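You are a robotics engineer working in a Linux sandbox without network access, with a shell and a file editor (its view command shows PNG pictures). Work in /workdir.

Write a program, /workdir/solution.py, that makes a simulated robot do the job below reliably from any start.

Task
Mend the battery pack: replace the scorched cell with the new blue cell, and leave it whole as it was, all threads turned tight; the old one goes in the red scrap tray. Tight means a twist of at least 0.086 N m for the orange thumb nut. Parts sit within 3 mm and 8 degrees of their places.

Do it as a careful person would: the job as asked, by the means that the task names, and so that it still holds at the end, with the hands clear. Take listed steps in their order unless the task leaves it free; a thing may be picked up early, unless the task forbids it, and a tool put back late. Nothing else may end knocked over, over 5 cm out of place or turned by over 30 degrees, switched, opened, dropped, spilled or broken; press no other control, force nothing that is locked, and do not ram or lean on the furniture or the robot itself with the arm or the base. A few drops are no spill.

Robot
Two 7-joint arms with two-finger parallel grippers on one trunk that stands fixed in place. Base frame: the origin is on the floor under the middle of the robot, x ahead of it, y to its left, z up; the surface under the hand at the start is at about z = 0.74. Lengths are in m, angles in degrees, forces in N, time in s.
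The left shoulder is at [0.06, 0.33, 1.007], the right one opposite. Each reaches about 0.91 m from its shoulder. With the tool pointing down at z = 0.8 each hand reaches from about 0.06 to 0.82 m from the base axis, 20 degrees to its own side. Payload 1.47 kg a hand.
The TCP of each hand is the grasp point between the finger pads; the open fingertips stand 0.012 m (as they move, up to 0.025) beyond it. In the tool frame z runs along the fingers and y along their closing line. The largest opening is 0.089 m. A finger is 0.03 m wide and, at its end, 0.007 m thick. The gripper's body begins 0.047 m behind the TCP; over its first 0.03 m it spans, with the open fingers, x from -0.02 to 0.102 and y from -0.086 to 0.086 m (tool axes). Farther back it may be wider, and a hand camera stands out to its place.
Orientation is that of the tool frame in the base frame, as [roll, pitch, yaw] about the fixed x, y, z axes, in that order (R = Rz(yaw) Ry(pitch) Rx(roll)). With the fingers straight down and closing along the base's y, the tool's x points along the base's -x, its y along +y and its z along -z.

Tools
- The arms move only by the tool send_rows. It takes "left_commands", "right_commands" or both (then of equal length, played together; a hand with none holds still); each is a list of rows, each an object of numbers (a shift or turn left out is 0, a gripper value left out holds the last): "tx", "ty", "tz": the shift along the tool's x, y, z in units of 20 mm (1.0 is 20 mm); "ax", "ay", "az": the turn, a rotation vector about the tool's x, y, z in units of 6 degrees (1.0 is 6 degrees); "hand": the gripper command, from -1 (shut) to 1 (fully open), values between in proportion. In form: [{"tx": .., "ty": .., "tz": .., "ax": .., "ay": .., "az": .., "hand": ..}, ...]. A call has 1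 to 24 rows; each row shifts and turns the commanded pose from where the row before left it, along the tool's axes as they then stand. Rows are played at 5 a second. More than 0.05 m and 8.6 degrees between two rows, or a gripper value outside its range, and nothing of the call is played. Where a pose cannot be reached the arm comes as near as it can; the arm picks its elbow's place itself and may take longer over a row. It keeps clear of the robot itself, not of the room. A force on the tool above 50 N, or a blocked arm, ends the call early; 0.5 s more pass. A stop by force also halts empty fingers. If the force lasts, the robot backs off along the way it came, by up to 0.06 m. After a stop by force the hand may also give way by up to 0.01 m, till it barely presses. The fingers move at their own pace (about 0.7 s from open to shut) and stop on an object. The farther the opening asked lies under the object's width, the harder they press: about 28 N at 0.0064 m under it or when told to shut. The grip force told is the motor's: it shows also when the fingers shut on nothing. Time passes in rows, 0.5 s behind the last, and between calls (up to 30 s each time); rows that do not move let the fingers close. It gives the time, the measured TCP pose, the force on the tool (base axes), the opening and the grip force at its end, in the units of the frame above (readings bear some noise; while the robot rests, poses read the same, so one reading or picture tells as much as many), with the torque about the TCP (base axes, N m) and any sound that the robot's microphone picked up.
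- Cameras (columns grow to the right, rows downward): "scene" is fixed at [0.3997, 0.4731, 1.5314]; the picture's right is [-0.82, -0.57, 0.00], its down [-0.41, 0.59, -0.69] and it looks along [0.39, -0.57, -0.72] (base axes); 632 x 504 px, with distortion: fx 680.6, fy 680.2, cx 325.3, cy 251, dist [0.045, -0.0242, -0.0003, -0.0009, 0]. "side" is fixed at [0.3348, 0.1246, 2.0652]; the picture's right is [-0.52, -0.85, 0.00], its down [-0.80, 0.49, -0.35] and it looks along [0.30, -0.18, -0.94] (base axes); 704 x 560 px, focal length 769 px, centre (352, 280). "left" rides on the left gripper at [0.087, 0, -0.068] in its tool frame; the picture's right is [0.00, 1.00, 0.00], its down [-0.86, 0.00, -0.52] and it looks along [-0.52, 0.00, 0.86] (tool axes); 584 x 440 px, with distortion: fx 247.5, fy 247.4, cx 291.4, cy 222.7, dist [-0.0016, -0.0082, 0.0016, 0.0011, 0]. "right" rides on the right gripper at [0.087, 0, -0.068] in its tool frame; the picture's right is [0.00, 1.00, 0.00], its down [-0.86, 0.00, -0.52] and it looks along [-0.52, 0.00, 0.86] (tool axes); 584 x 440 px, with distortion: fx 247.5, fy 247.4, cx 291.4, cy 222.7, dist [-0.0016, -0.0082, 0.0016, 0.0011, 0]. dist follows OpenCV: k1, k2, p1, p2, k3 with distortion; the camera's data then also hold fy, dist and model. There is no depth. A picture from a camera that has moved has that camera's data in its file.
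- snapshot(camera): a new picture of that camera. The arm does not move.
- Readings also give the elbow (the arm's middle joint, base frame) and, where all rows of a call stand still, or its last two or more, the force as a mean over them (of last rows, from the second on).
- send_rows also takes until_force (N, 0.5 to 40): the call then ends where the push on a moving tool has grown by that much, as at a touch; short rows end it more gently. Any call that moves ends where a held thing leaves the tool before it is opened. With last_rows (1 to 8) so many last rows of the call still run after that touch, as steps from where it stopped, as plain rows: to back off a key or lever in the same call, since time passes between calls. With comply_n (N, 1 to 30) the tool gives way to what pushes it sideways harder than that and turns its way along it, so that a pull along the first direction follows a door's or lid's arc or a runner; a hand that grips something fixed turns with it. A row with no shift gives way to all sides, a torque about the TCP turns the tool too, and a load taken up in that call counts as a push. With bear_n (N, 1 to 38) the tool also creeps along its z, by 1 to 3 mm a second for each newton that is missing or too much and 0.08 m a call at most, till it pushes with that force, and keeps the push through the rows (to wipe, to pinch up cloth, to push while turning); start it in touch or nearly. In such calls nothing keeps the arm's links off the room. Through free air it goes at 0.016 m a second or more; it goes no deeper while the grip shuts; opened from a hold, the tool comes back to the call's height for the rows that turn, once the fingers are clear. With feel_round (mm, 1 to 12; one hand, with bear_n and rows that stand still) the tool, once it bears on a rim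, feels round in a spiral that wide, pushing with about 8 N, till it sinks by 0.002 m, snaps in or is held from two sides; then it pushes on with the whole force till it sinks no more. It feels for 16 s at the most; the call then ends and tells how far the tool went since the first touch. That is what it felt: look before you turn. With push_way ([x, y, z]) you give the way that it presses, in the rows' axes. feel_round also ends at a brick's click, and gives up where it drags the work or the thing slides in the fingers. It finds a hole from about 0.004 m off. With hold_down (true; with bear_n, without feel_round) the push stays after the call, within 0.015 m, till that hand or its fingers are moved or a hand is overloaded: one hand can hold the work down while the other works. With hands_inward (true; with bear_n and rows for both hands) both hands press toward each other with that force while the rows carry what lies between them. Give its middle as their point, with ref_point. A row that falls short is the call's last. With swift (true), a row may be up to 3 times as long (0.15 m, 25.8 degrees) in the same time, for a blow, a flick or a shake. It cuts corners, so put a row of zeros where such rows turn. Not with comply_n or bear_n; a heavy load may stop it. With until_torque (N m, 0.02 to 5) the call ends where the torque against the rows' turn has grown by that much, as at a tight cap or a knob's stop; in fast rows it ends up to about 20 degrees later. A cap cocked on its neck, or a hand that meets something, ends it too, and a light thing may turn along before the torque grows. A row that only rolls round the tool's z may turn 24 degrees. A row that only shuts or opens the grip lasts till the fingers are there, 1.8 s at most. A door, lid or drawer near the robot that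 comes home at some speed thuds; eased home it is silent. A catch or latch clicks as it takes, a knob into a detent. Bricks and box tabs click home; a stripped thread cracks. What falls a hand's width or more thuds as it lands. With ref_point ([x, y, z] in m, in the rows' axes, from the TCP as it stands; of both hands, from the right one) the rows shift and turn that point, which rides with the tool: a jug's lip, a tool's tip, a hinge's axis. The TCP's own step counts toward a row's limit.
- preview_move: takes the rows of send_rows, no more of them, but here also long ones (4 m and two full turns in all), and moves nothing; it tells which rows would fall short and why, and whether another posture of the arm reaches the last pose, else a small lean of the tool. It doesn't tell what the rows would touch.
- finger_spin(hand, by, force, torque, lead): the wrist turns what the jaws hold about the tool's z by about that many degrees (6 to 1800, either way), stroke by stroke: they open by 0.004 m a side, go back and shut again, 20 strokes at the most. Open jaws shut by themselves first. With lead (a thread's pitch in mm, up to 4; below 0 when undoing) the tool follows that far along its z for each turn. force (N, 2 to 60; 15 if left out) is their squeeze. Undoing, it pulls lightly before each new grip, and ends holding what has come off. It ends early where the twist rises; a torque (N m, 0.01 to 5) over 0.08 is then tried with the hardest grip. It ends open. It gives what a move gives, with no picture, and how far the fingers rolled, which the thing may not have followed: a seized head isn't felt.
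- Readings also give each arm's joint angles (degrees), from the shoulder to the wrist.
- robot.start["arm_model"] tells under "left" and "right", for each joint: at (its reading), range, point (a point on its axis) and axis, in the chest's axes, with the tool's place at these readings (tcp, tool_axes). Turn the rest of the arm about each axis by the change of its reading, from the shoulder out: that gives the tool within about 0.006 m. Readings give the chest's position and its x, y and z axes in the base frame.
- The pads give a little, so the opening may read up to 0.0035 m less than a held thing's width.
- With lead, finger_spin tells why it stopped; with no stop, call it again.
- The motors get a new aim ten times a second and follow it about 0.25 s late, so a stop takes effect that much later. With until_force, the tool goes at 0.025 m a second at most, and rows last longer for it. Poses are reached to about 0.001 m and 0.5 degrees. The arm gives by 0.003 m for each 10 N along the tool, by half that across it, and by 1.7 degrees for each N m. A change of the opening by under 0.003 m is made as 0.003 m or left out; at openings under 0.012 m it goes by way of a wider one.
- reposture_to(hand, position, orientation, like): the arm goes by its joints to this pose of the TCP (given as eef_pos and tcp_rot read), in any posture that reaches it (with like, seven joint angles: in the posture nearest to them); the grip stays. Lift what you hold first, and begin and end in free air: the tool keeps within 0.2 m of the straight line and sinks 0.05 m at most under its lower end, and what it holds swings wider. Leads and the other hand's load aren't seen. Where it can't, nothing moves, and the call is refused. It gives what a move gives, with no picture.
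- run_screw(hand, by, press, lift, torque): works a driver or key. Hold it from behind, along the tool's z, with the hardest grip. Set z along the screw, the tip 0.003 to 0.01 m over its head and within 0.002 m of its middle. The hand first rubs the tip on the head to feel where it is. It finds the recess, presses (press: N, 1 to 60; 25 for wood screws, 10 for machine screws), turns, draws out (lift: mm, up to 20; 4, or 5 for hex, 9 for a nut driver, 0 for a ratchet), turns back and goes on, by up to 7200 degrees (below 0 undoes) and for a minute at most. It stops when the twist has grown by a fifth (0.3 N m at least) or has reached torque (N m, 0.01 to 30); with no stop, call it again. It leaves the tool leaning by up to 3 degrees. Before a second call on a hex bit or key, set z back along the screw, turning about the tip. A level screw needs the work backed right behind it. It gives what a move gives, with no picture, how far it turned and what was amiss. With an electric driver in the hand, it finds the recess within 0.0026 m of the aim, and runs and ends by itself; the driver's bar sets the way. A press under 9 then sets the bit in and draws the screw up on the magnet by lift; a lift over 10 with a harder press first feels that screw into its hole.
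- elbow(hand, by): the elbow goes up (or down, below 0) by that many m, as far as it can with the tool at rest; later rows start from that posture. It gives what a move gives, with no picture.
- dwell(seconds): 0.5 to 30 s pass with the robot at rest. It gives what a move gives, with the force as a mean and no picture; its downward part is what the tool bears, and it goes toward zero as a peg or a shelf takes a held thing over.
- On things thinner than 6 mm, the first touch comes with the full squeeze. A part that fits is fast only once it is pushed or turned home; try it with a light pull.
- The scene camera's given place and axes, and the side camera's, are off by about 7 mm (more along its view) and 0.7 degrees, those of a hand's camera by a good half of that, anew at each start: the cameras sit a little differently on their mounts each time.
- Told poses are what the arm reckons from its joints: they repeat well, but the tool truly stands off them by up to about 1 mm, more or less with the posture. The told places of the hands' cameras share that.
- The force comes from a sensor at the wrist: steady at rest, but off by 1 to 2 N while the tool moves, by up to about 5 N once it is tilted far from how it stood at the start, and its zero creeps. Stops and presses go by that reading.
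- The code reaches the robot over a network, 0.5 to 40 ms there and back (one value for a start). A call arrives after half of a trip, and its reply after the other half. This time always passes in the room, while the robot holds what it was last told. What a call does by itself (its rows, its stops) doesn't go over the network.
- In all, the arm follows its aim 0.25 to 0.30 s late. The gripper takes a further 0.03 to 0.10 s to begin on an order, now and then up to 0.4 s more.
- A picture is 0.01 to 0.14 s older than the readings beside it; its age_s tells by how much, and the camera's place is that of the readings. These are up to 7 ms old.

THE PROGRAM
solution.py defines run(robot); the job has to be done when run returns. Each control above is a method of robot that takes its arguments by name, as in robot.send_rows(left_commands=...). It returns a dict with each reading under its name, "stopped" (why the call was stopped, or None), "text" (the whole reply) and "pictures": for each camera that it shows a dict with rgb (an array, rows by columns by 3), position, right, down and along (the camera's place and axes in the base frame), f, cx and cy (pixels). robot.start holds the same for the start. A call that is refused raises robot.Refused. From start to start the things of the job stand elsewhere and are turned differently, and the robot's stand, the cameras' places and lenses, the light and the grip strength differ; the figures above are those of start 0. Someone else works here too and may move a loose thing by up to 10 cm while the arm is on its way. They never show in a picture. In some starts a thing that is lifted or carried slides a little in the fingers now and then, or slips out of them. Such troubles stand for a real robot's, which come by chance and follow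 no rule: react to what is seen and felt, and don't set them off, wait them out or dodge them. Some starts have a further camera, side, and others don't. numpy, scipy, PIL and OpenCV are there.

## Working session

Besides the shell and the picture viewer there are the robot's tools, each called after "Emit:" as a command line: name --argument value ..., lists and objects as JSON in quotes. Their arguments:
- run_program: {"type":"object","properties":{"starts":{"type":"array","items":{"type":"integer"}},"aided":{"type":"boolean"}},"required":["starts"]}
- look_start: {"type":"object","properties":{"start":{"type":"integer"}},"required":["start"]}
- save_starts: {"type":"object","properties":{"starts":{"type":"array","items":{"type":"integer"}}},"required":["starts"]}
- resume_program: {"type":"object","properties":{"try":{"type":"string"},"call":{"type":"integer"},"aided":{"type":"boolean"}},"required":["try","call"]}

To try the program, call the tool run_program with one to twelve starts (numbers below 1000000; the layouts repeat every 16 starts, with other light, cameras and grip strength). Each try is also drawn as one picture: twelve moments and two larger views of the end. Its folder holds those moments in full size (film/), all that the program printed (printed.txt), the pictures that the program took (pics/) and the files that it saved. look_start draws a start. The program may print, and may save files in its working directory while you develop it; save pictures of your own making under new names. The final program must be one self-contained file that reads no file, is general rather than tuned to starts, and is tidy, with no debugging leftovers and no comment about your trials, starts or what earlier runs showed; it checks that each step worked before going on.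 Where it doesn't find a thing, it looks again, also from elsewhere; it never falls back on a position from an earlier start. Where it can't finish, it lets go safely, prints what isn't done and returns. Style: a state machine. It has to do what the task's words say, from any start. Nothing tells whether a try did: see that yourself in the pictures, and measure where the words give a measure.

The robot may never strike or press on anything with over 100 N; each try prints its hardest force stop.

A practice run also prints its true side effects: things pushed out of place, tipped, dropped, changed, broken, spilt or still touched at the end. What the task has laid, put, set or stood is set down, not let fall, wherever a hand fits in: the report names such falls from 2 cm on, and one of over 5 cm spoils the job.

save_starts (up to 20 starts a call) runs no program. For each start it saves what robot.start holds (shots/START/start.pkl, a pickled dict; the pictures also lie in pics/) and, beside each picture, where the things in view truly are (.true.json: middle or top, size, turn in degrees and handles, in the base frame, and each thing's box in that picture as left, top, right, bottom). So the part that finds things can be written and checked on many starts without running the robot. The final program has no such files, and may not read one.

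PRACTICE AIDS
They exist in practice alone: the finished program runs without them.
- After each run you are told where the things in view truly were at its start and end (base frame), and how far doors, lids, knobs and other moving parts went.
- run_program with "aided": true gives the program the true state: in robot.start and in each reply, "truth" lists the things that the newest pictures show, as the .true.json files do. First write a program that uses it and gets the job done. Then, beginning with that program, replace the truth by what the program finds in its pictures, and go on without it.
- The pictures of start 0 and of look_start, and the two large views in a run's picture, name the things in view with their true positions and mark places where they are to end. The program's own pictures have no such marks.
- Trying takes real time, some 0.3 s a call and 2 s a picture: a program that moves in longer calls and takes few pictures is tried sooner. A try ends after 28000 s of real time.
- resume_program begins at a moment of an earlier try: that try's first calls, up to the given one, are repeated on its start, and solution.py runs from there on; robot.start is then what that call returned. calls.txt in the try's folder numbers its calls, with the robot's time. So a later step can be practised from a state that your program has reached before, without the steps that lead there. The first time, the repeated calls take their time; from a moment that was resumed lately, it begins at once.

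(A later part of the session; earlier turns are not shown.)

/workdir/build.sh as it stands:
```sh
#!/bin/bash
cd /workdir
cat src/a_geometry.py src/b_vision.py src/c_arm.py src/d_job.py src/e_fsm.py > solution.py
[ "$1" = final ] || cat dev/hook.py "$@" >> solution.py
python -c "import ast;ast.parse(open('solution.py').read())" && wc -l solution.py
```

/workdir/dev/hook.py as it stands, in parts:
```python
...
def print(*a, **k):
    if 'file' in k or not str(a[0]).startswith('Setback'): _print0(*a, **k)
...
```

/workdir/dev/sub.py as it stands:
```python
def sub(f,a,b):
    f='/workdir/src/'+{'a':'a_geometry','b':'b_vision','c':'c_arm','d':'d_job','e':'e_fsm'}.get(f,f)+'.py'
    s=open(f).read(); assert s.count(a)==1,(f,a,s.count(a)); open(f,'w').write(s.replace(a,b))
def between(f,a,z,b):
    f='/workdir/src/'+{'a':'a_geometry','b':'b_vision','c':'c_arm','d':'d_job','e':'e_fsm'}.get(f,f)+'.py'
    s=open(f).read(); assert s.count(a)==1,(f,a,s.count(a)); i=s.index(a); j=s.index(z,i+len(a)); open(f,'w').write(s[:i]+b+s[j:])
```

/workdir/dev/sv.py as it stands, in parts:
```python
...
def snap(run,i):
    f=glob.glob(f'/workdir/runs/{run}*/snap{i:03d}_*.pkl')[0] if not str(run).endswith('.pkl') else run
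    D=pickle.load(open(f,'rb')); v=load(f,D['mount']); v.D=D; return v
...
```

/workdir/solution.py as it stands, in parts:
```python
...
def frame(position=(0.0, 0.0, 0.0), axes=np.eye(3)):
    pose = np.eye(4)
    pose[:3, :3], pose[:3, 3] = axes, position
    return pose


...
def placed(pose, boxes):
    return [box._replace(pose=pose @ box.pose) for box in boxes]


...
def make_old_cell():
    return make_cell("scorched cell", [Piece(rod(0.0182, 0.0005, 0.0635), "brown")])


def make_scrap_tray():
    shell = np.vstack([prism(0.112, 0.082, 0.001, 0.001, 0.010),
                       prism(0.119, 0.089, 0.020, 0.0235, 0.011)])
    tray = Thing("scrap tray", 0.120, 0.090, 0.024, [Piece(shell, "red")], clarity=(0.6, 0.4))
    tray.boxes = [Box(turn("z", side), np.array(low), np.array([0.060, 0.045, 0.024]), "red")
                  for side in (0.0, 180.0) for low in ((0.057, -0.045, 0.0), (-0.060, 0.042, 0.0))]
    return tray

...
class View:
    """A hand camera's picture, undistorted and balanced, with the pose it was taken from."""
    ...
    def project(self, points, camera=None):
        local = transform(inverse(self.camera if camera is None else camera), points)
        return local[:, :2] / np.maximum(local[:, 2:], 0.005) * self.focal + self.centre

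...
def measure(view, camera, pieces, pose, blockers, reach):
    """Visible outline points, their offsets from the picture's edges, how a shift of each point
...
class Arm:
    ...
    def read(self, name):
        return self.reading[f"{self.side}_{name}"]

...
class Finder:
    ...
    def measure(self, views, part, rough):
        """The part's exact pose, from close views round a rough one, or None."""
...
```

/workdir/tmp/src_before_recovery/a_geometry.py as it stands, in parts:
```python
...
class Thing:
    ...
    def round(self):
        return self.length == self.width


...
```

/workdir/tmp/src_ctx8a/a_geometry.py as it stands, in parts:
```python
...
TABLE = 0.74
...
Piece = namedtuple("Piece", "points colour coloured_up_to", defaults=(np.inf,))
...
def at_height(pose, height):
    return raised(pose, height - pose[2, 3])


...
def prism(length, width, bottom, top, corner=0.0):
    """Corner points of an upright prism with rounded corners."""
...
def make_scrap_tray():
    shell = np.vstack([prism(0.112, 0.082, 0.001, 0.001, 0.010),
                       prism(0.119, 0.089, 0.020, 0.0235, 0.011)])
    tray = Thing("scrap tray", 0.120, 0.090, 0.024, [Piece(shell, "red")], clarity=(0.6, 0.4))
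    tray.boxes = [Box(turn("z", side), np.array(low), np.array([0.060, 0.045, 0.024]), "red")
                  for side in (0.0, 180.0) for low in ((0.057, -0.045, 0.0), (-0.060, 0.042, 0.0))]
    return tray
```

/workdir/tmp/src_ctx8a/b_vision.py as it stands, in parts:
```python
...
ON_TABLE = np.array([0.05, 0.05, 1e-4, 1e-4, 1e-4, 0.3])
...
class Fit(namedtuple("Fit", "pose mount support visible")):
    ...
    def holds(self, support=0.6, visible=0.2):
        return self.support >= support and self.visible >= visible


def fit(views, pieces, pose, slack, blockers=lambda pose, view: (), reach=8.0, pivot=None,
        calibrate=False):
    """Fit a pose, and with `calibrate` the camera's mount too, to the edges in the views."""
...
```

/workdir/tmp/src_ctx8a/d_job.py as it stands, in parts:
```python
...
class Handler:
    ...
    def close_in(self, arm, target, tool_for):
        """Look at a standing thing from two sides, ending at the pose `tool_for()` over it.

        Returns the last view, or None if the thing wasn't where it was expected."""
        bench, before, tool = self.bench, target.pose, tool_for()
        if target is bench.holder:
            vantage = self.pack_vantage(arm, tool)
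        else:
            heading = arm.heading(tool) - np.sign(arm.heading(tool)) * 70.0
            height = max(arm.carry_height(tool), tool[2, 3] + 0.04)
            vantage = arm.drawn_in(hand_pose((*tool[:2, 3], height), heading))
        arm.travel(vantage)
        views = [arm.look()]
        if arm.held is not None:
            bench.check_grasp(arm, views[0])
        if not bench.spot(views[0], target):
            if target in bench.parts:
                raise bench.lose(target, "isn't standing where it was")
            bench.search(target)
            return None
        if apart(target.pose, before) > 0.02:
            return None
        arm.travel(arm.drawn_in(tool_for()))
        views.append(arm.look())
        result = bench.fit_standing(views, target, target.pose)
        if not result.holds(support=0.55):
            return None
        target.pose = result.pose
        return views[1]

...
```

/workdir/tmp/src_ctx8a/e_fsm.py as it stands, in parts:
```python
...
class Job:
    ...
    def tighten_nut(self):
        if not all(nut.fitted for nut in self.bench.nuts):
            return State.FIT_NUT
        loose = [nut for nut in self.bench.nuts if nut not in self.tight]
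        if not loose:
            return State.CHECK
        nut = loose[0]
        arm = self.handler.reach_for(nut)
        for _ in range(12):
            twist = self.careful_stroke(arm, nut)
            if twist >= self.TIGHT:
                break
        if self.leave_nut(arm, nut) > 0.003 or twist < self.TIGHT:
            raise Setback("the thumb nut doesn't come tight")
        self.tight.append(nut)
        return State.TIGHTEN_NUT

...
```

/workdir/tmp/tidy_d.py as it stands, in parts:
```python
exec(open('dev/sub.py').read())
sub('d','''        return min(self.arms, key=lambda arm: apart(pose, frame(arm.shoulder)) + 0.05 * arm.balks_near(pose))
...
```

View /workdir/runs/042_start107/film.png

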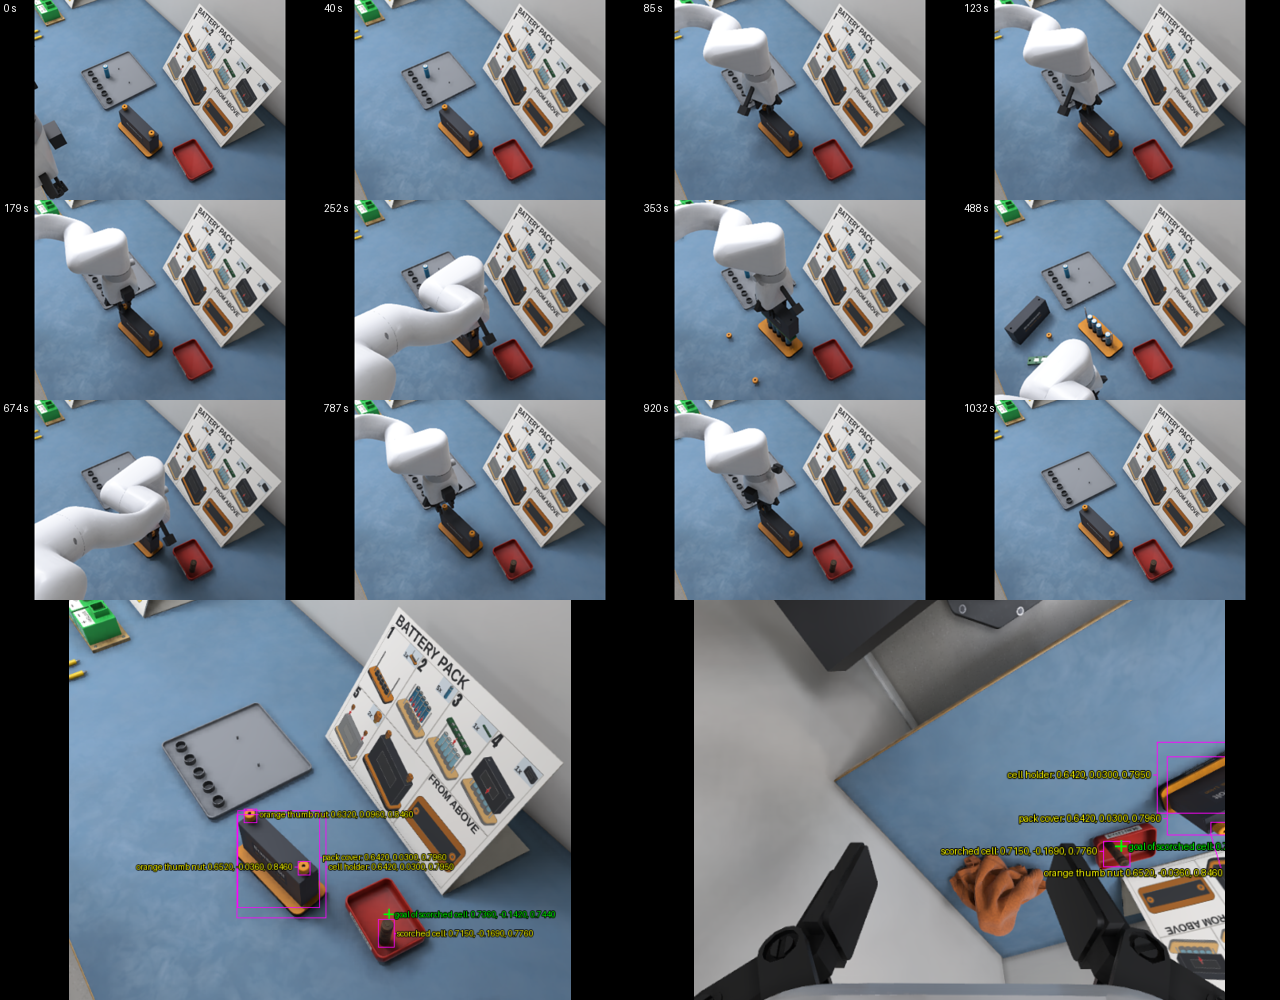

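View /workdir/runs/042_start102/film.png

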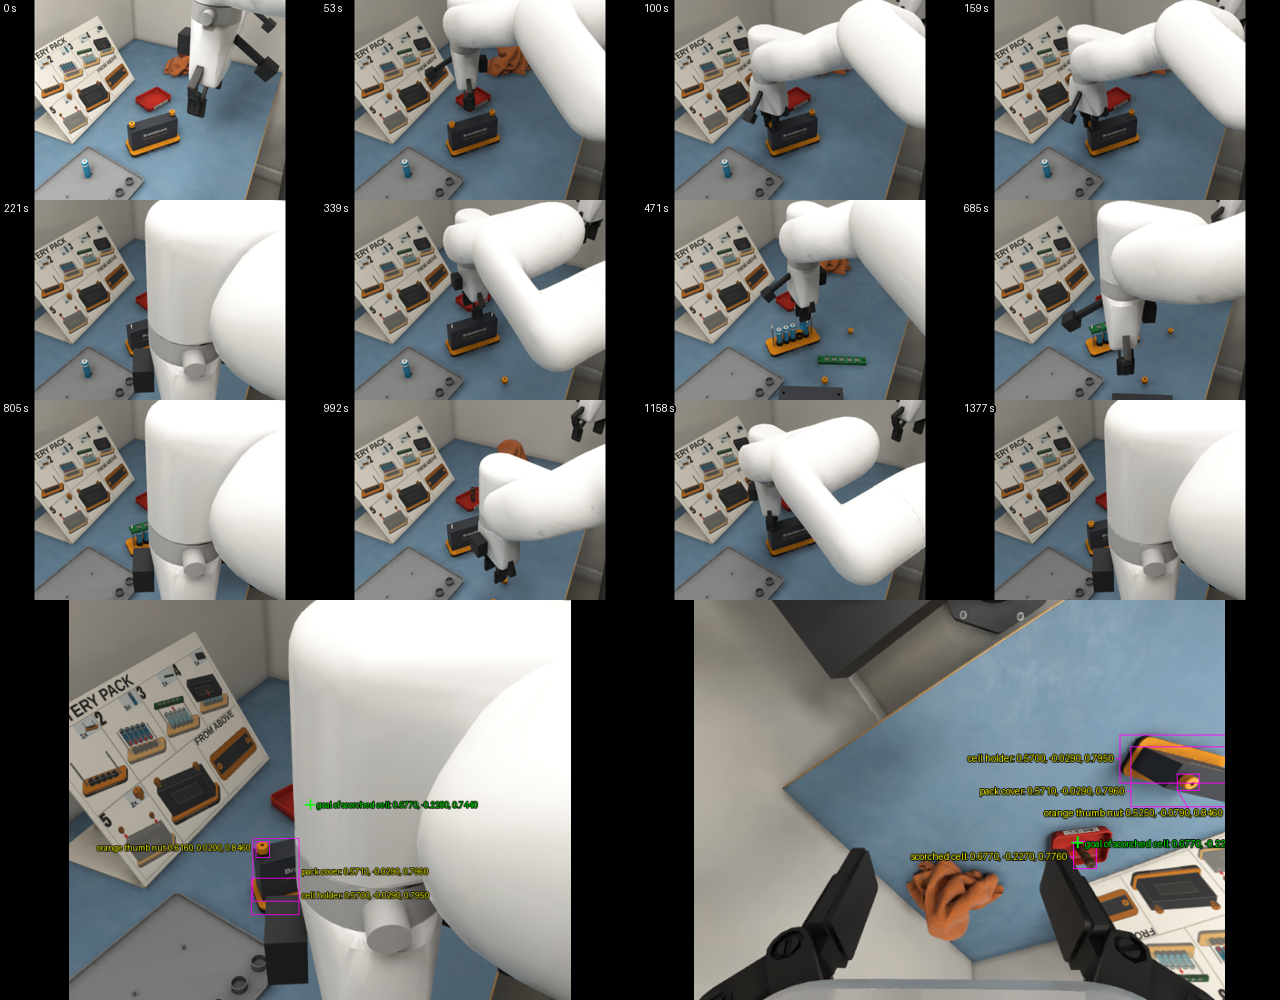

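```bash
cd /workdir; ls runs/042_start107 runs/042_start107/pics | head -20; sed -n 300,310p runs/042_start107/calls.txt | cut -c1-200
```

```text
runs/042_start107:
calls.txt
film
film.png
pics
printed.txt
solution.py

runs/042_start107/pics:
000_left.json
000_left.png
000_right.json
000_right.png
000_scene.json
000_scene.png
000_side.json
000_side.png
005_left.json
005_left.png
007_left.json
300 465.5 s send_rows
301 467.3 s send_rows
302 467.3 s snapshot
303 468.5 s send_rows
304 471.5 s send_rows
305 472.4 s send_rows
306 474.0 s send_rows
307 474.0 s snapshot
308 475.2 s send_rows
309 476.6 s send_rows
310 479.9 s send_rows
```

```bash
cd /workdir && ./build.sh && cat dev/sum.sh
```

```text
2160 solution.py
#!/bin/bash
# one line per run, then its setbacks
for r in /workdir/runs/$1*; do echo "$(basename $r): $(grep -c '^#' $r/log.txt) calls; leant $(grep -c leant $r/log.txt); $(grep -E 'SETBACK|FOUND|RGRIP' $r/log.txt | head -${2:-12} | sed -E "s/ +/ /g; s/['()]//g; s/ x\[.*//; s/ cost.* pitch/ p/; s/ in thing.*//; s/!!!! SETBACK/!!/; s/ mid \[[^]]*\]//" | tr '\n' ';')"; done
```

Emit:
run_program --starts '[107,102]' --aided true

```text
start 107: the program ran to its end; ended at 1437 s after 988 calls; force stops 0; side effects: none; picture: runs/043_start107/film.png
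truly, at the start (base frame, m): cell holder middle [0.642, 0.032, 0.795], turned -82.0 degrees; blue cell middle [0.678, 0.343, 0.776], turned -102.0 degrees; pack cover middle [0.642, 0.032, 0.796], turned -82.0 degrees; orange thumb nut middle [0.632, 0.098, 0.846], turned -82.0 degrees; orange thumb nut middle [0.652, -0.034, 0.846], turned -82.0 degrees; red scrap tray top [0.736, -0.142, 0.744], turned -97.0 degrees; pack parts tray middle [0.708, 0.31, 0.748], turned -91.0 degrees
truly, at the end (base frame, m): cell holder middle [0.643, 0.03, 0.795], turned -82.0 degrees; blue cell middle [0.646, 0.007, 0.788], turned -76.0 degrees; pack cover middle [0.644, 0.029, 0.796], turned -82.0 degrees; orange thumb nut middle [0.634, 0.096, 0.846], turned -157.0 degrees; orange thumb nut middle [0.652, -0.037, 0.846], turned 154.0 degrees; scorched cell middle [0.719, -0.139, 0.776], turned -100.0 degrees; red scrap tray top [0.736, -0.142, 0.744], turned -97.0 degrees
The pack is mended and the scorched cell is in the scrap tray.
calls [988, 185]

start 102: the program ran to its end; ended at 1035 s after 684 calls; force stops 0; side effects: none; picture: runs/043_start102/film.png
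truly, at the start (base frame, m): cell holder middle [0.571, -0.032, 0.795], turned -128.0 degrees; blue cell middle [0.675, 0.17, 0.776], turned 161.0 degrees; pack cover middle [0.571, -0.032, 0.796], turned -128.0 degrees; orange thumb nut middle [0.612, 0.021, 0.846], turned -128.0 degrees; orange thumb nut middle [0.529, -0.084, 0.846], turned -128.0 degrees; red scrap tray top [0.677, -0.228, 0.744], turned -111.0 degrees; red scrap tray middle [0.677, -0.228, 0.752], turned -111.0 degrees
truly, at the end (base frame, m): cell holder middle [0.57, -0.03, 0.795], turned -131.0 degrees; blue cell middle [0.555, -0.047, 0.788], turned 151.0 degrees; pack cover middle [0.571, -0.029, 0.796], turned -130.0 degrees; orange thumb nut middle [0.614, 0.021, 0.846], turned 127.0 degrees; orange thumb nut middle [0.527, -0.08, 0.846], turned 80.0 degrees; scorched cell middle [0.677, -0.227, 0.776], turned -29.0 degrees; red scrap tray top [0.677, -0.228, 0.744], turned -111.0 degrees
The pack is mended and the scorched cell is in the scrap tray.
calls [684, 99]
```

```bash
cd /workdir && dev/sum.sh 043 30; grep -nE "fit scrap|SETBACK|SNAP.*scrap_cell" runs/043_start107/log.txt | cut -c1-170 | head -70
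```

```text
043_start102: 684 calls; leant 0; !! the contact board slipped out of the fingers; FOUND contact board TABLE, err [0.52 0. 0.03] tilt 0 true tilt 0,;!! the contact board cant be gripped in the usual way where it stands; RGRIP contact board left p 15 heading -91;
043_start107: 988 calls; leant 0; !! the scrap tray cant be made out;!! the scrap tray cant be made out;!! the scrap tray cant be made out;!! the scrap tray cant be made out;!! the scrap tray cant be made out;!! the scrap tray cant be made out;!! the scrap tray cant be made out;
56:   fit scrap tray 1 sup 1.00 vis 0.72 [ 737.2 -144.7  740. ] yaw -97.4 TRUE-ERR [ 1.23 -2.68  0.01] yaw -0.4 tilt 0
57:   fit scrap tray 1 sup 0.00 vis 1.00 [938. 212. 740.] yaw -180.0 TRUE-ERR [202. 354.   0.] yaw -83.0 tilt 0
58:   fit scrap tray 1 sup 0.90 vis 0.87 [ 734.7 -142.3  740. ] yaw -97.4 TRUE-ERR [-1.26 -0.28  0.05] yaw -0.4 tilt 0
337:#263 SNAP 41 scrap_cell/take_to/take/reach_for/close_in/look
341:#266 SNAP 42 scrap_cell/take_to/take/reach_for/close_in/look
348:#272 SNAP 43 scrap_cell/take_to/take/look
354:#275 SNAP 44 scrap_cell/close_in/look
358:   fit scrap tray 1 sup 1.00 vis 1.00 [ 736.2 -141.9  740.1] yaw -97.3 TRUE-ERR [0.2  0.13 0.11] yaw -0.3 tilt 0
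361:#278 SNAP 45 scrap_cell/close_in/look
363:   fit scrap tray 2 sup 0.52 vis 1.00 [ 735.2 -141.7  740.2] yaw -97.2 TRUE-ERR [-0.85  0.31  0.2 ] yaw -0.2 tilt 0
366:#281 SNAP 46 scrap_cell/close_in/look
370:   fit scrap tray 1 sup 1.00 vis 1.00 [ 736.5 -141.7  740.1] yaw -97.3 TRUE-ERR [0.52 0.29 0.11] yaw -0.3 tilt 0
373:#284 SNAP 47 scrap_cell/close_in/look
375:   fit scrap tray 2 sup 0.49 vis 1.00 [ 735.3 -141.8  740.2] yaw -97.3 TRUE-ERR [-0.66  0.24  0.2 ] yaw -0.3 tilt 0
378:#287 SNAP 48 scrap_cell/close_in/look
382:   fit scrap tray 1 sup 1.00 vis 1.00 [ 736.2 -141.9  740.1] yaw -97.3 TRUE-ERR [0.24 0.11 0.11] yaw -0.3 tilt 0
385:#290 SNAP 49 scrap_cell/close_in/look
387:   fit scrap tray 2 sup 0.48 vis 1.00 [ 735.2 -141.9  740.2] yaw -97.2 TRUE-ERR [-0.81  0.15  0.2 ] yaw -0.2 tilt 0
390:#293 SNAP 50 scrap_cell/close_in/look
394:   fit scrap tray 1 sup 1.00 vis 1.00 [ 736.4 -141.7  740.1] yaw -97.3 TRUE-ERR [0.39 0.28 0.11] yaw -0.3 tilt 0
397:#296 SNAP 51 scrap_cell/close_in/look
399:   fit scrap tray 2 sup 0.48 vis 1.00 [ 735.4 -141.8  740.2] yaw -97.2 TRUE-ERR [-0.57  0.16  0.19] yaw -0.2 tilt 0
400:!!!! SETBACK the scrap tray can't be made out
422:#311 SNAP 55 scrap_cell/take_to/take/reach_for/close_in/look
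426:#314 SNAP 56 scrap_cell/take_to/take/reach_for/close_in/look
434:#321 SNAP 57 scrap_cell/close_in/look
438:   fit scrap tray 1 sup 1.00 vis 1.00 [ 736.3 -141.9  740.1] yaw -97.3 TRUE-ERR [0.28 0.11 0.12] yaw -0.3 tilt 0
441:#324 SNAP 58 scrap_cell/close_in/look
443:   fit scrap tray 2 sup 0.47 vis 1.00 [ 735.3 -141.9  740.2] yaw -97.3 TRUE-ERR [-0.7   0.11  0.21] yaw -0.3 tilt 0
446:#327 SNAP 59 scrap_cell/close_in/look
450:   fit scrap tray 1 sup 1.00 vis 1.00 [ 736.4 -141.8  740.1] yaw -97.2 TRUE-ERR [0.38 0.16 0.11] yaw -0.2 tilt 0
453:#330 SNAP 60 scrap_cell/close_in/look
455:   fit scrap tray 2 sup 0.47 vis 1.00 [ 735.3 -141.8  740.2] yaw -97.3 TRUE-ERR [-0.66  0.16  0.19] yaw -0.3 tilt 0
458:#333 SNAP 61 scrap_cell/close_in/look
462:   fit scrap tray 1 sup 1.00 vis 1.00 [ 736.4 -141.7  740.1] yaw -97.3 TRUE-ERR [0.37 0.27 0.12] yaw -0.3 tilt 0
465:#336 SNAP 62 scrap_cell/close_in/look
467:   fit scrap tray 2 sup 0.46 vis 1.00 [ 735.4 -141.9  740.2] yaw -97.3 TRUE-ERR [-0.58  0.15  0.2 ] yaw -0.3 tilt 0
470:#339 SNAP 63 scrap_cell/close_in/look
474:   fit scrap tray 1 sup 1.00 vis 1.00 [ 736.4 -141.8  740.1] yaw -97.2 TRUE-ERR [0.35 0.24 0.11] yaw -0.2 tilt 0
477:#342 SNAP 64 scrap_cell/close_in/look
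479:   fit scrap tray 2 sup 0.47 vis 1.00 [ 735.4 -141.9  740.2] yaw -97.3 TRUE-ERR [-0.57  0.1   0.2 ] yaw -0.3 tilt 0
480:!!!! SETBACK the scrap tray can't be made out
502:#357 SNAP 68 scrap_cell/take_to/take/reach_for/close_in/look
506:#360 SNAP 69 scrap_cell/take_to/take/reach_for/close_in/look
514:#367 SNAP 70 scrap_cell/close_in/look
518:   fit scrap tray 1 sup 1.00 vis 1.00 [ 736.1 -142.   740.1] yaw -97.2 TRUE-ERR [ 0.13 -0.01  0.11] yaw -0.2 tilt 0
521:#370 SNAP 71 scrap_cell/close_in/look
523:   fit scrap tray 2 sup 0.46 vis 1.00 [ 735.3 -141.9  740.2] yaw -97.2 TRUE-ERR [-0.68  0.09  0.2 ] yaw -0.2 tilt 0
526:#373 SNAP 72 scrap_cell/close_in/look
530:   fit scrap tray 1 sup 1.00 vis 1.00 [ 736.1 -141.9  740.1] yaw -97.3 TRUE-ERR [0.13 0.09 0.12] yaw -0.3 tilt 0
533:#376 SNAP 73 scrap_cell/close_in/look
535:   fit scrap tray 2 sup 0.49 vis 1.00 [ 735.3 -141.9  740.2] yaw -97.3 TRUE-ERR [-0.71  0.06  0.2 ] yaw -0.3 tilt 0
538:#379 SNAP 74 scrap_cell/close_in/look
542:   fit scrap tray 1 sup 1.00 vis 1.00 [ 736.6 -142.1  740.1] yaw -97.3 TRUE-ERR [ 0.6  -0.15  0.13] yaw -0.3 tilt 0
545:#382 SNAP 75 scrap_cell/close_in/look
547:   fit scrap tray 2 sup 0.48 vis 1.00 [ 735.4 -141.9  740.2] yaw -97.3 TRUE-ERR [-0.55  0.05  0.21] yaw -0.3 tilt 0
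550:#385 SNAP 76 scrap_cell/close_in/look
554:   fit scrap tray 1 sup 1.00 vis 1.00 [ 736.3 -142.   740.1] yaw -97.3 TRUE-ERR [ 0.32 -0.03  0.12] yaw -0.3 tilt 0
557:#388 SNAP 77 scrap_cell/close_in/look
559:   fit scrap tray 2 sup 0.46 vis 1.00 [ 735.2 -141.8  740.2] yaw -97.3 TRUE-ERR [-0.78  0.17  0.19] yaw -0.3 tilt 0
560:!!!! SETBACK the scrap tray can't be made out
583:#404 SNAP 81 scrap_cell/take_to/take/reach_for/close_in/look
587:#407 SNAP 82 scrap_cell/take_to/take/reach_for/close_in/look
595:#414 SNAP 83 scrap_cell/close_in/look
599:   fit scrap tray 1 sup 1.00 vis 1.00 [ 736.2 -141.7  740.1] yaw -97.2 TRUE-ERR [0.24 0.33 0.1 ] yaw -0.2 tilt 0
602:#417 SNAP 84 scrap_cell/close_in/look
604:   fit scrap tray 2 sup 0.47 vis 1.00 [ 735.3 -141.8  740.2] yaw -97.2 TRUE-ERR [-0.72  0.19  0.19] yaw -0.2 tilt 0
607:#420 SNAP 85 scrap_cell/close_in/look
611:   fit scrap tray 1 sup 1.00 vis 1.00 [ 736.4 -141.8  740.1] yaw -97.2 TRUE-ERR [0.39 0.16 0.12] yaw -0.2 tilt 0
614:#423 SNAP 86 scrap_cell/close_in/look
```

```bash
cd /workdir && cat dev/sv.py | head -30; cat > tmp/v1.py <<'EOF'
import pickle,glob,sys
exec(open('/workdir/solution.py').read().split('# ===== development hook')[0])
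def load(run,n):
    d=pickle.load(open(glob.glob(f'/workdir/runs/{run}/snap{n:03d}_*.pkl')[0],'rb'))
    side=[k for k in d['pictures']][0]; s=d['state']
    tool=frame(s[side+'_eef_pos'],Rotation.from_euler('xyz',s[side+'_tcp_rot'],degrees=True).as_matrix())
    return d,View(d['pictures'][side],tool,s[side+'_gripper_width'],d['mount'])
if __name__=='__main__':
    d,v=load('043_start107',45)
    tray=make_scrap_tray(); pose=[t[2] for t in d['things'] if t[0]=='scrap tray'][0]
    cell=make_old_cell()
    bl=placed(v.tool@d['grasp'],cell.boxes)
    pts,off,_,sh=measure(v,v.camera,tray.pieces,pose,bl,4.0)
    im=cv2.resize(v.image.clip(0,255).astype(np.uint8),None,fx=2,fy=2)
    for p,o in zip(v.project(pts),off):
        c=(255,255,0) if not np.isfinite(o) else (0,255,0) if abs(o)<0.9 else (255,0,255) if o>0 else (0,255,255)
        cv2.circle(im,tuple((p*2+0.5).round().astype(int).tolist()),1,c,-1)
    cv2.imwrite('/workdir/tmp/v1.png',im[...,::-1]); print(sh,np.round(off[::6],1))
EOF
python tmp/v1.py
```

```text
# helpers for snaps saved by the hook
exec(open('/workdir/dev/tv.py').read().split("if __name__")[0]); exec(open('/workdir/dev/ov.py').read())
MAKE={'thumb nut':lambda:make_nut(0),'cover':make_cover,'contact board':make_board,'new cell':make_new_cell,'scorched cell':make_old_cell,'scrap tray':make_scrap_tray,'cell holder':make_holder}
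def snap(run,i):
    f=glob.glob(f'/workdir/runs/{run}*/snap{i:03d}_*.pkl')[0] if not str(run).endswith('.pkl') else run
    D=pickle.load(open(f,'rb')); v=load(f,D['mount']); v.D=D; return v
def tp(v,name,near=None):
    key={'new cell':'blue cell'}.get(name,name)
    c=[t for t in v.truth if key in t['name'] and 'foot_top_z' in t]
    if not c: return None
    near=v.tool[:3,3] if near is None else near
    t=min(c,key=lambda t:np.linalg.norm(np.array(t['centre'])-near))
    return frame((*t['centre'][:2],t['foot_top_z'][0]))@turn('z',t['yaw'])
def crop(v,c,S=8,half=25,mask=None):
    c0=v.project(np.array([c]))[0]; n=int(2*half*S)
    M=np.array([[S,0,n/2-S*c0[0]],[0,S,n/2-S*c0[1]]])
    im=cv2.warpAffine(v.image[:,:,::-1].clip(0,255).astype(np.uint8),M,(n,n),flags=cv2.INTER_CUBIC)
    if mask:
        m=cv2.warpAffine(v.masks[mask].astype(np.uint8)*255,M,(n,n),flags=cv2.INTER_LINEAR)>127
        cv2.drawContours(im,cv2.findContours(m.astype(np.uint8),cv2.RETR_LIST,cv2.CHAIN_APPROX_NONE)[0],-1,(255,0,255),1)
    return im
0.8340080971659919 [ 0.9  0.9  1.   1.   1.   0.9  1.   1.   0.6  0.8  0.7  0.8  0.5 -0.1
  2.   1.8  3.   2.7  2.9  2.9  3.   3.4  3.4  2.9  1.6  3.1  0.2  0.1
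  0.9  0.9  0.9  1.   1.   1.   0.7]
```

View /workdir/tmp/v1.png

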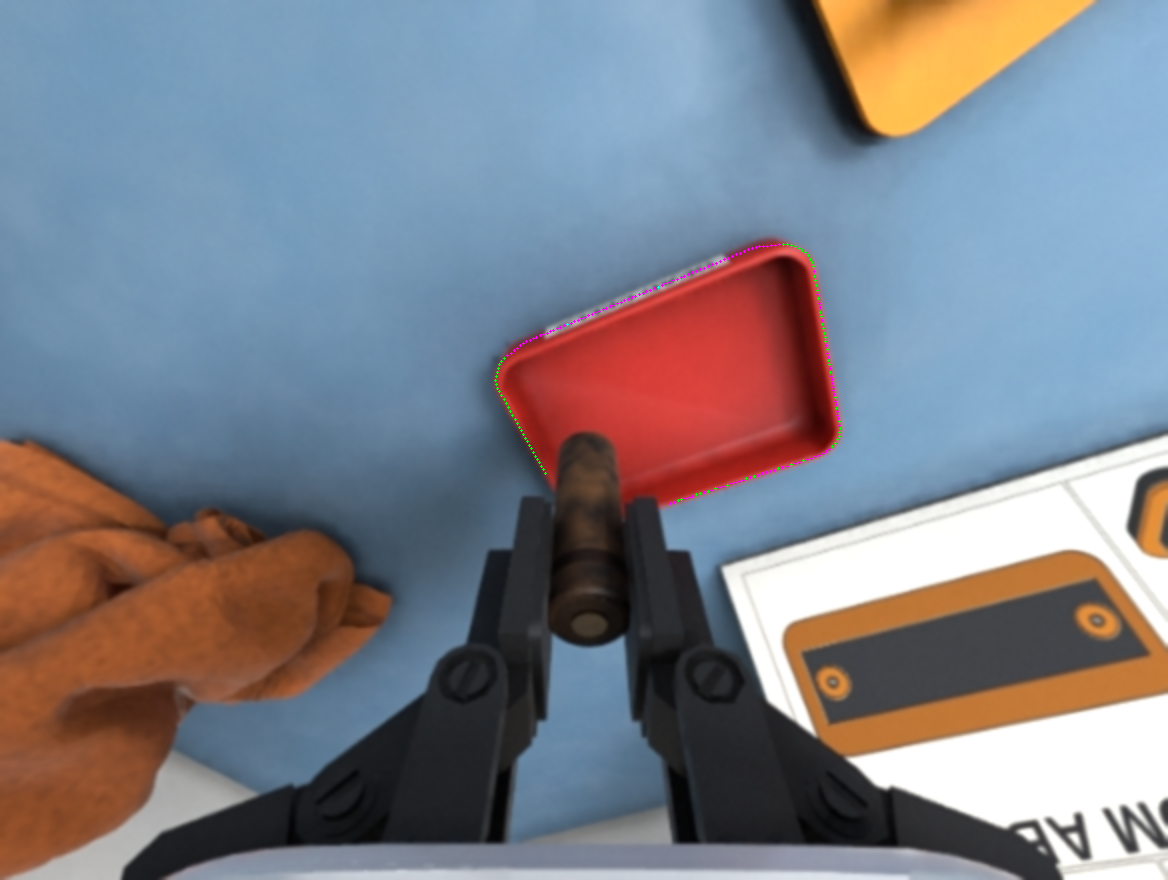

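```bash
cd /workdir && cat > tmp/tray.py <<'EOF'
exec(open('/workdir/dev/sv.py').read())
import re
fs=[]
for r in sorted(glob.glob('/workdir/runs/041_*'))+sorted(glob.glob('/workdir/runs/036_*'))+['/workdir/runs/043_start107','/workdir/runs/043_start102']:
    ns=[int(m) for m in re.findall(r'SNAP (\d+) scrap_cell/close_in',open(r+'/log.txt').read())][:2]
    if len(ns)==2: fs.append((r.split('/')[-1],[snap(r.split('/')[-1],n) for n in ns]))
cell=make_old_cell()
def test(shell,show=False):
    out=[]
    for r,vs in fs:
        pose=[t[2] for t in vs[1].D['things'] if t[0]=='scrap tray'][0]
        res=fit(vs,[Piece(shell,'red')],at_height(pose,TABLE),ON_TABLE,lambda p,v:placed(v.tool@v.D['grasp'],cell.boxes),6.0)
        out.append(res.support)
    out=np.array(out)
    if show: print(np.round(out,2))
    return 'min %.2f p20 %.2f mean %.2f'%(out.min(),np.percentile(out,20),out.mean())
def S(b,t,z0=0.001,z1=0.0235,c=0.011):
    return np.vstack([prism(0.120-b,0.090-b,z0,z0,c-b/2+0.002),prism(0.120-t,0.090-t,0.020,z1,c)])
print('now',test(make_scrap_tray().pieces[0].points,True))
for b in (0.006,0.004,0.002,0.0):
    for t in (0.001,0.0):
        print(b,t,test(S(b,t)))
EOF
time python tmp/tray.py
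python - <<'EOF'
import glob,re,collections,numpy as np
d=collections.defaultdict(list)
for f in glob.glob('/workdir/runs/0[34][0-9]_*/log.txt'):
    if int(f.split('/')[-2][:3])<33: continue
    for m in re.finditer(r'fit ([a-z ]+) 2 sup ([\d.]+) vis ([\d.]+)',open(f).read()): d[m[1]].append(float(m[2]))
for k,v in d.items(): print(k,len(v),np.round(np.percentile(v,[0,1,5,20,50]),2))
EOF
```

```text
[0.77 0.99 0.52 0.91 0.86 0.93 0.91 0.76 0.76 0.89 0.96 0.98 0.93 0.93 0.8  0.8  0.9  0.93 0.99 1.   0.92 0.98 0.91 0.52 0.78]
now min 0.52 p20 0.77 mean 0.86
0.006 0.001 min 0.66 p20 0.74 mean 0.87
0.006 0.0 min 0.67 p20 0.72 mean 0.86
0.004 0.001 min 0.72 p20 0.77 mean 0.89
0.004 0.0 min 0.74 p20 0.76 mean 0.88
0.002 0.001 min 0.48 p20 0.68 mean 0.80
0.002 0.0 min 0.52 p20 0.61 mean 0.81
0.0 0.001 min 0.62 p20 0.67 mean 0.76
0.0 0.0 min 0.58 p20 0.68 mean 0.78
cell holder 536 [0.6  0.81 0.99 1.   1.  ]
scrap tray 76 [0.46 0.46 0.46 0.48 0.76]
new cell 47 [0.63 0.66 0.77 0.86 0.93]
contact board 52 [0.   0.01 0.72 0.85 0.92]
cover 50 [0.78 0.8  0.84 0.89 0.91]
thumb nut 88 [0.   0.   0.67 0.76 0.86]
scorched cell 13 [0.85 0.85 0.85 0.87 0.95]
real	0m4.795s
user	0m4.736s
sys	0m0.265s
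```

```bash
cd /workdir && python - <<'EOF'
exec(open('dev/sub.py').read())
sub('a','''    shell = np.vstack([prism(0.112, 0.082, 0.001, 0.001, 0.010),
                       prism(0.119, 0.089, 0.020, 0.0235, 0.011)])''','''    shell = np.vstack([prism(0.116, 0.086, 0.001, 0.001, 0.011),
                       prism(0.119, 0.089, 0.020, 0.0235, 0.011)])''')
sub('d','''        if not result.holds(support=0.55):
            return None
        target.pose''','''        if not result.holds(support=target.clarity[0] - 0.15):
            return None
        target.pose''')
sub('e','''        self.tight.append(nut)
''','''        print(f"A thumb nut is tight, at {twist:.3f} N m.")
        self.tight.append(nut)
''')
EOF
./build.sh; cat > tmp/margins.py <<'EOF'
import glob,re,collections,numpy as np,sys
d=collections.defaultdict(list)
for f in glob.glob('/workdir/runs/0[345][0-9]_*/log.txt'):
    if int(f.split('/')[-2][:3])<int(sys.argv[1]): continue
    L=open(f).read().split('\n'); tag=''; fs=[]
    for l in L:
        m=re.match(r'#\d+ SNAP \d+ (\S+)',l)
        if m: tag=m[1]; fs=[]
        m=re.match(r'\s+f sup ([\d.]+) vis ([\d.]+)',l)
        if m: fs.append((float(m[1]),float(m[2])))
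        m=re.match(r'\s+seated ([a-z ]+) \(array\(\[(.*?)\]',l)
        if m and 'find_part' not in tag:
            v=[float(x) for x in m[2].split(',')]; k=tag.split('/')[0]+' '+m[1]
            d[k+' rise'].append(v[2]); d[k+' off'].append(np.hypot(*v[:2]))
            if fs: d[k+' sup'].append(max(fs)[0]); d[k+' vis'].append(max(fs)[1])
            fs=[]
        if re.match(r'\s+seated .* None',l) and 'find_part' not in tag: print(f,tag,l)
        m=re.match(r'\s+grasp ([a-z ]+) change',l)
        if m and fs: d['grasp '+m[1]+' sup'].append(max(fs)[0]); fs=[]
        if 'mount [' in l and fs: d['calib sup'].append(fs[-1][0]); fs=[]
        m=re.match(r'\s+fit ([a-z ]+) 1 sup ([\d.]+) vis ([\d.]+).*TRUE-ERR \[(.*?)\]',l)
        if m and np.linalg.norm([float(x) for x in m[4].split()])<3 and 'survey' not in tag and 'calibrate' not in tag:
            d['spot '+m[1]+' sup'].append(float(m[2])); d['spot '+m[1]+' vis'].append(float(m[3]))
for k,v in sorted(d.items()): print('%-36s'%k,len(v),np.round(np.percentile(v,[0,2,50,98,100]),2))
EOF
python tmp/margins.py 33
```

```text
2161 solution.py
/workdir/runs/034_start33/log.txt check/view_pack/look    seated thumb nut None
/workdir/runs/034_start35/log.txt check/view_pack/look    seated thumb nut None
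/workdir/runs/034_start35/log.txt check/view_pack/look    seated thumb nut None
/workdir/runs/034_start35/log.txt check/view_pack/look    seated thumb nut None
/workdir/runs/034_start35/log.txt check/view_pack/look    seated thumb nut None
/workdir/runs/034_start35/log.txt check/view_pack/look    seated thumb nut None
/workdir/runs/034_start35/log.txt check/view_pack/look    seated thumb nut None
/workdir/runs/034_start35/log.txt check/view_pack/look    seated thumb nut None
/workdir/runs/034_start35/log.txt check/view_pack/look    seated thumb nut None
/workdir/runs/034_start35/log.txt check/view_pack/look    seated thumb nut None
/workdir/runs/034_start35/log.txt check/view_pack/look    seated thumb nut None
/workdir/runs/034_start35/log.txt check/view_pack/look    seated thumb nut None
/workdir/runs/034_start35/log.txt check/view_pack/look    seated thumb nut None
/workdir/runs/034_start35/log.txt check/view_pack/look    seated thumb nut None
/workdir/runs/034_start35/log.txt check/view_pack/look    seated thumb nut None
/workdir/runs/034_start35/log.txt check/view_pack/look    seated thumb nut None
/workdir/runs/034_start35/log.txt check/view_pack/look    seated thumb nut None
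calib sup                            216 [0.22 0.23 0.98 1.   1.  ]
check cover off                      59 [0.36 0.57 1.53 2.01 2.1 ]
check cover rise                     59 [-2.3  -2.21 -1.46 -0.78 -0.75]
check cover sup                      59 [0.78 0.8  0.92 0.96 0.96]
check cover vis                      59 [0.8  0.8  0.85 0.94 0.94]
check thumb nut off                  43 [0.14 0.18 0.9  1.31 1.32]
check thumb nut rise                 43 [-1.68 -1.57 -0.82  2.86  3.09]
check thumb nut sup                  43 [0.5  0.59 0.89 0.98 1.  ]
check thumb nut vis                  43 [1. 1. 1. 1. 1.]
fit_board contact board off          43 [0.22 0.35 0.89 1.4  1.4 ]
fit_board contact board rise         43 [-1.34 -1.16 -0.53 -0.17 -0.16]
fit_board contact board sup          43 [0.64 0.79 0.96 0.98 0.98]
fit_board contact board vis          43 [1. 1. 1. 1. 1.]
fit_cover cover off                  42 [0.19 0.3  1.07 1.47 1.53]
fit_cover cover rise                 42 [-1.54 -1.38 -0.75 -0.46 -0.35]
fit_cover cover sup                  42 [0.89 0.91 0.94 0.97 0.97]
fit_cover cover vis                  42 [1. 1. 1. 1. 1.]
fit_nut thumb nut off                84 [0.14 0.23 0.71 1.53 1.84]
fit_nut thumb nut rise               84 [-1.3  -1.11 -0.25  0.95  2.34]
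fit_nut thumb nut sup                84 [0.62 0.65 0.94 1.   1.  ]
fit_nut thumb nut vis                84 [0.32 0.79 1.   1.   1.  ]
grasp contact board sup              224 [0.68 0.78 0.97 1.   1.  ]
grasp cover sup                      241 [0.65 0.75 0.91 0.97 0.98]
grasp new cell sup                   99 [0.56 0.61 0.88 0.99 1.  ]
grasp scorched cell sup              200 [0.61 0.75 0.97 1.   1.  ]
grasp thumb nut sup                  390 [0.   0.   0.73 1.   1.  ]
spot cell holder sup                 1140 [0.   0.95 1.   1.   1.  ]
spot cell holder vis                 1140 [0.   0.24 0.56 0.68 0.93]
spot contact board sup               100 [0.75 0.77 0.98 1.   1.  ]
spot contact board vis               100 [0.95 1.   1.   1.   1.  ]
spot cover sup                       100 [0.84 0.84 0.94 0.99 1.  ]
spot cover vis                       100 [0.92 0.93 0.97 1.   1.  ]
spot new cell sup                    29 [0.66 0.73 0.94 0.99 1.  ]
spot new cell vis                    29 [1. 1. 1. 1. 1.]
spot scorched cell sup               70 [0.73 0.81 0.96 1.   1.  ]
spot scorched cell vis               70 [1. 1. 1. 1. 1.]
spot scrap tray sup                  135 [0.76 0.87 1.   1.   1.  ]
spot scrap tray vis                  135 [0.88 0.89 1.   1.   1.  ]
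spot thumb nut sup                   192 [0.   0.62 0.94 1.   1.  ]
spot thumb nut vis                   192 [0. 1. 1. 1. 1.]
tighten_nut thumb nut off            86 [0.04 0.05 0.43 1.13 1.48]
tighten_nut thumb nut rise           86 [-1.83 -1.32 -0.56  0.3   0.34]
tighten_nut thumb nut sup            86 [0.56 0.62 0.84 1.   1.  ]
tighten_nut thumb nut vis            86 [1. 1. 1. 1. 1.]
```

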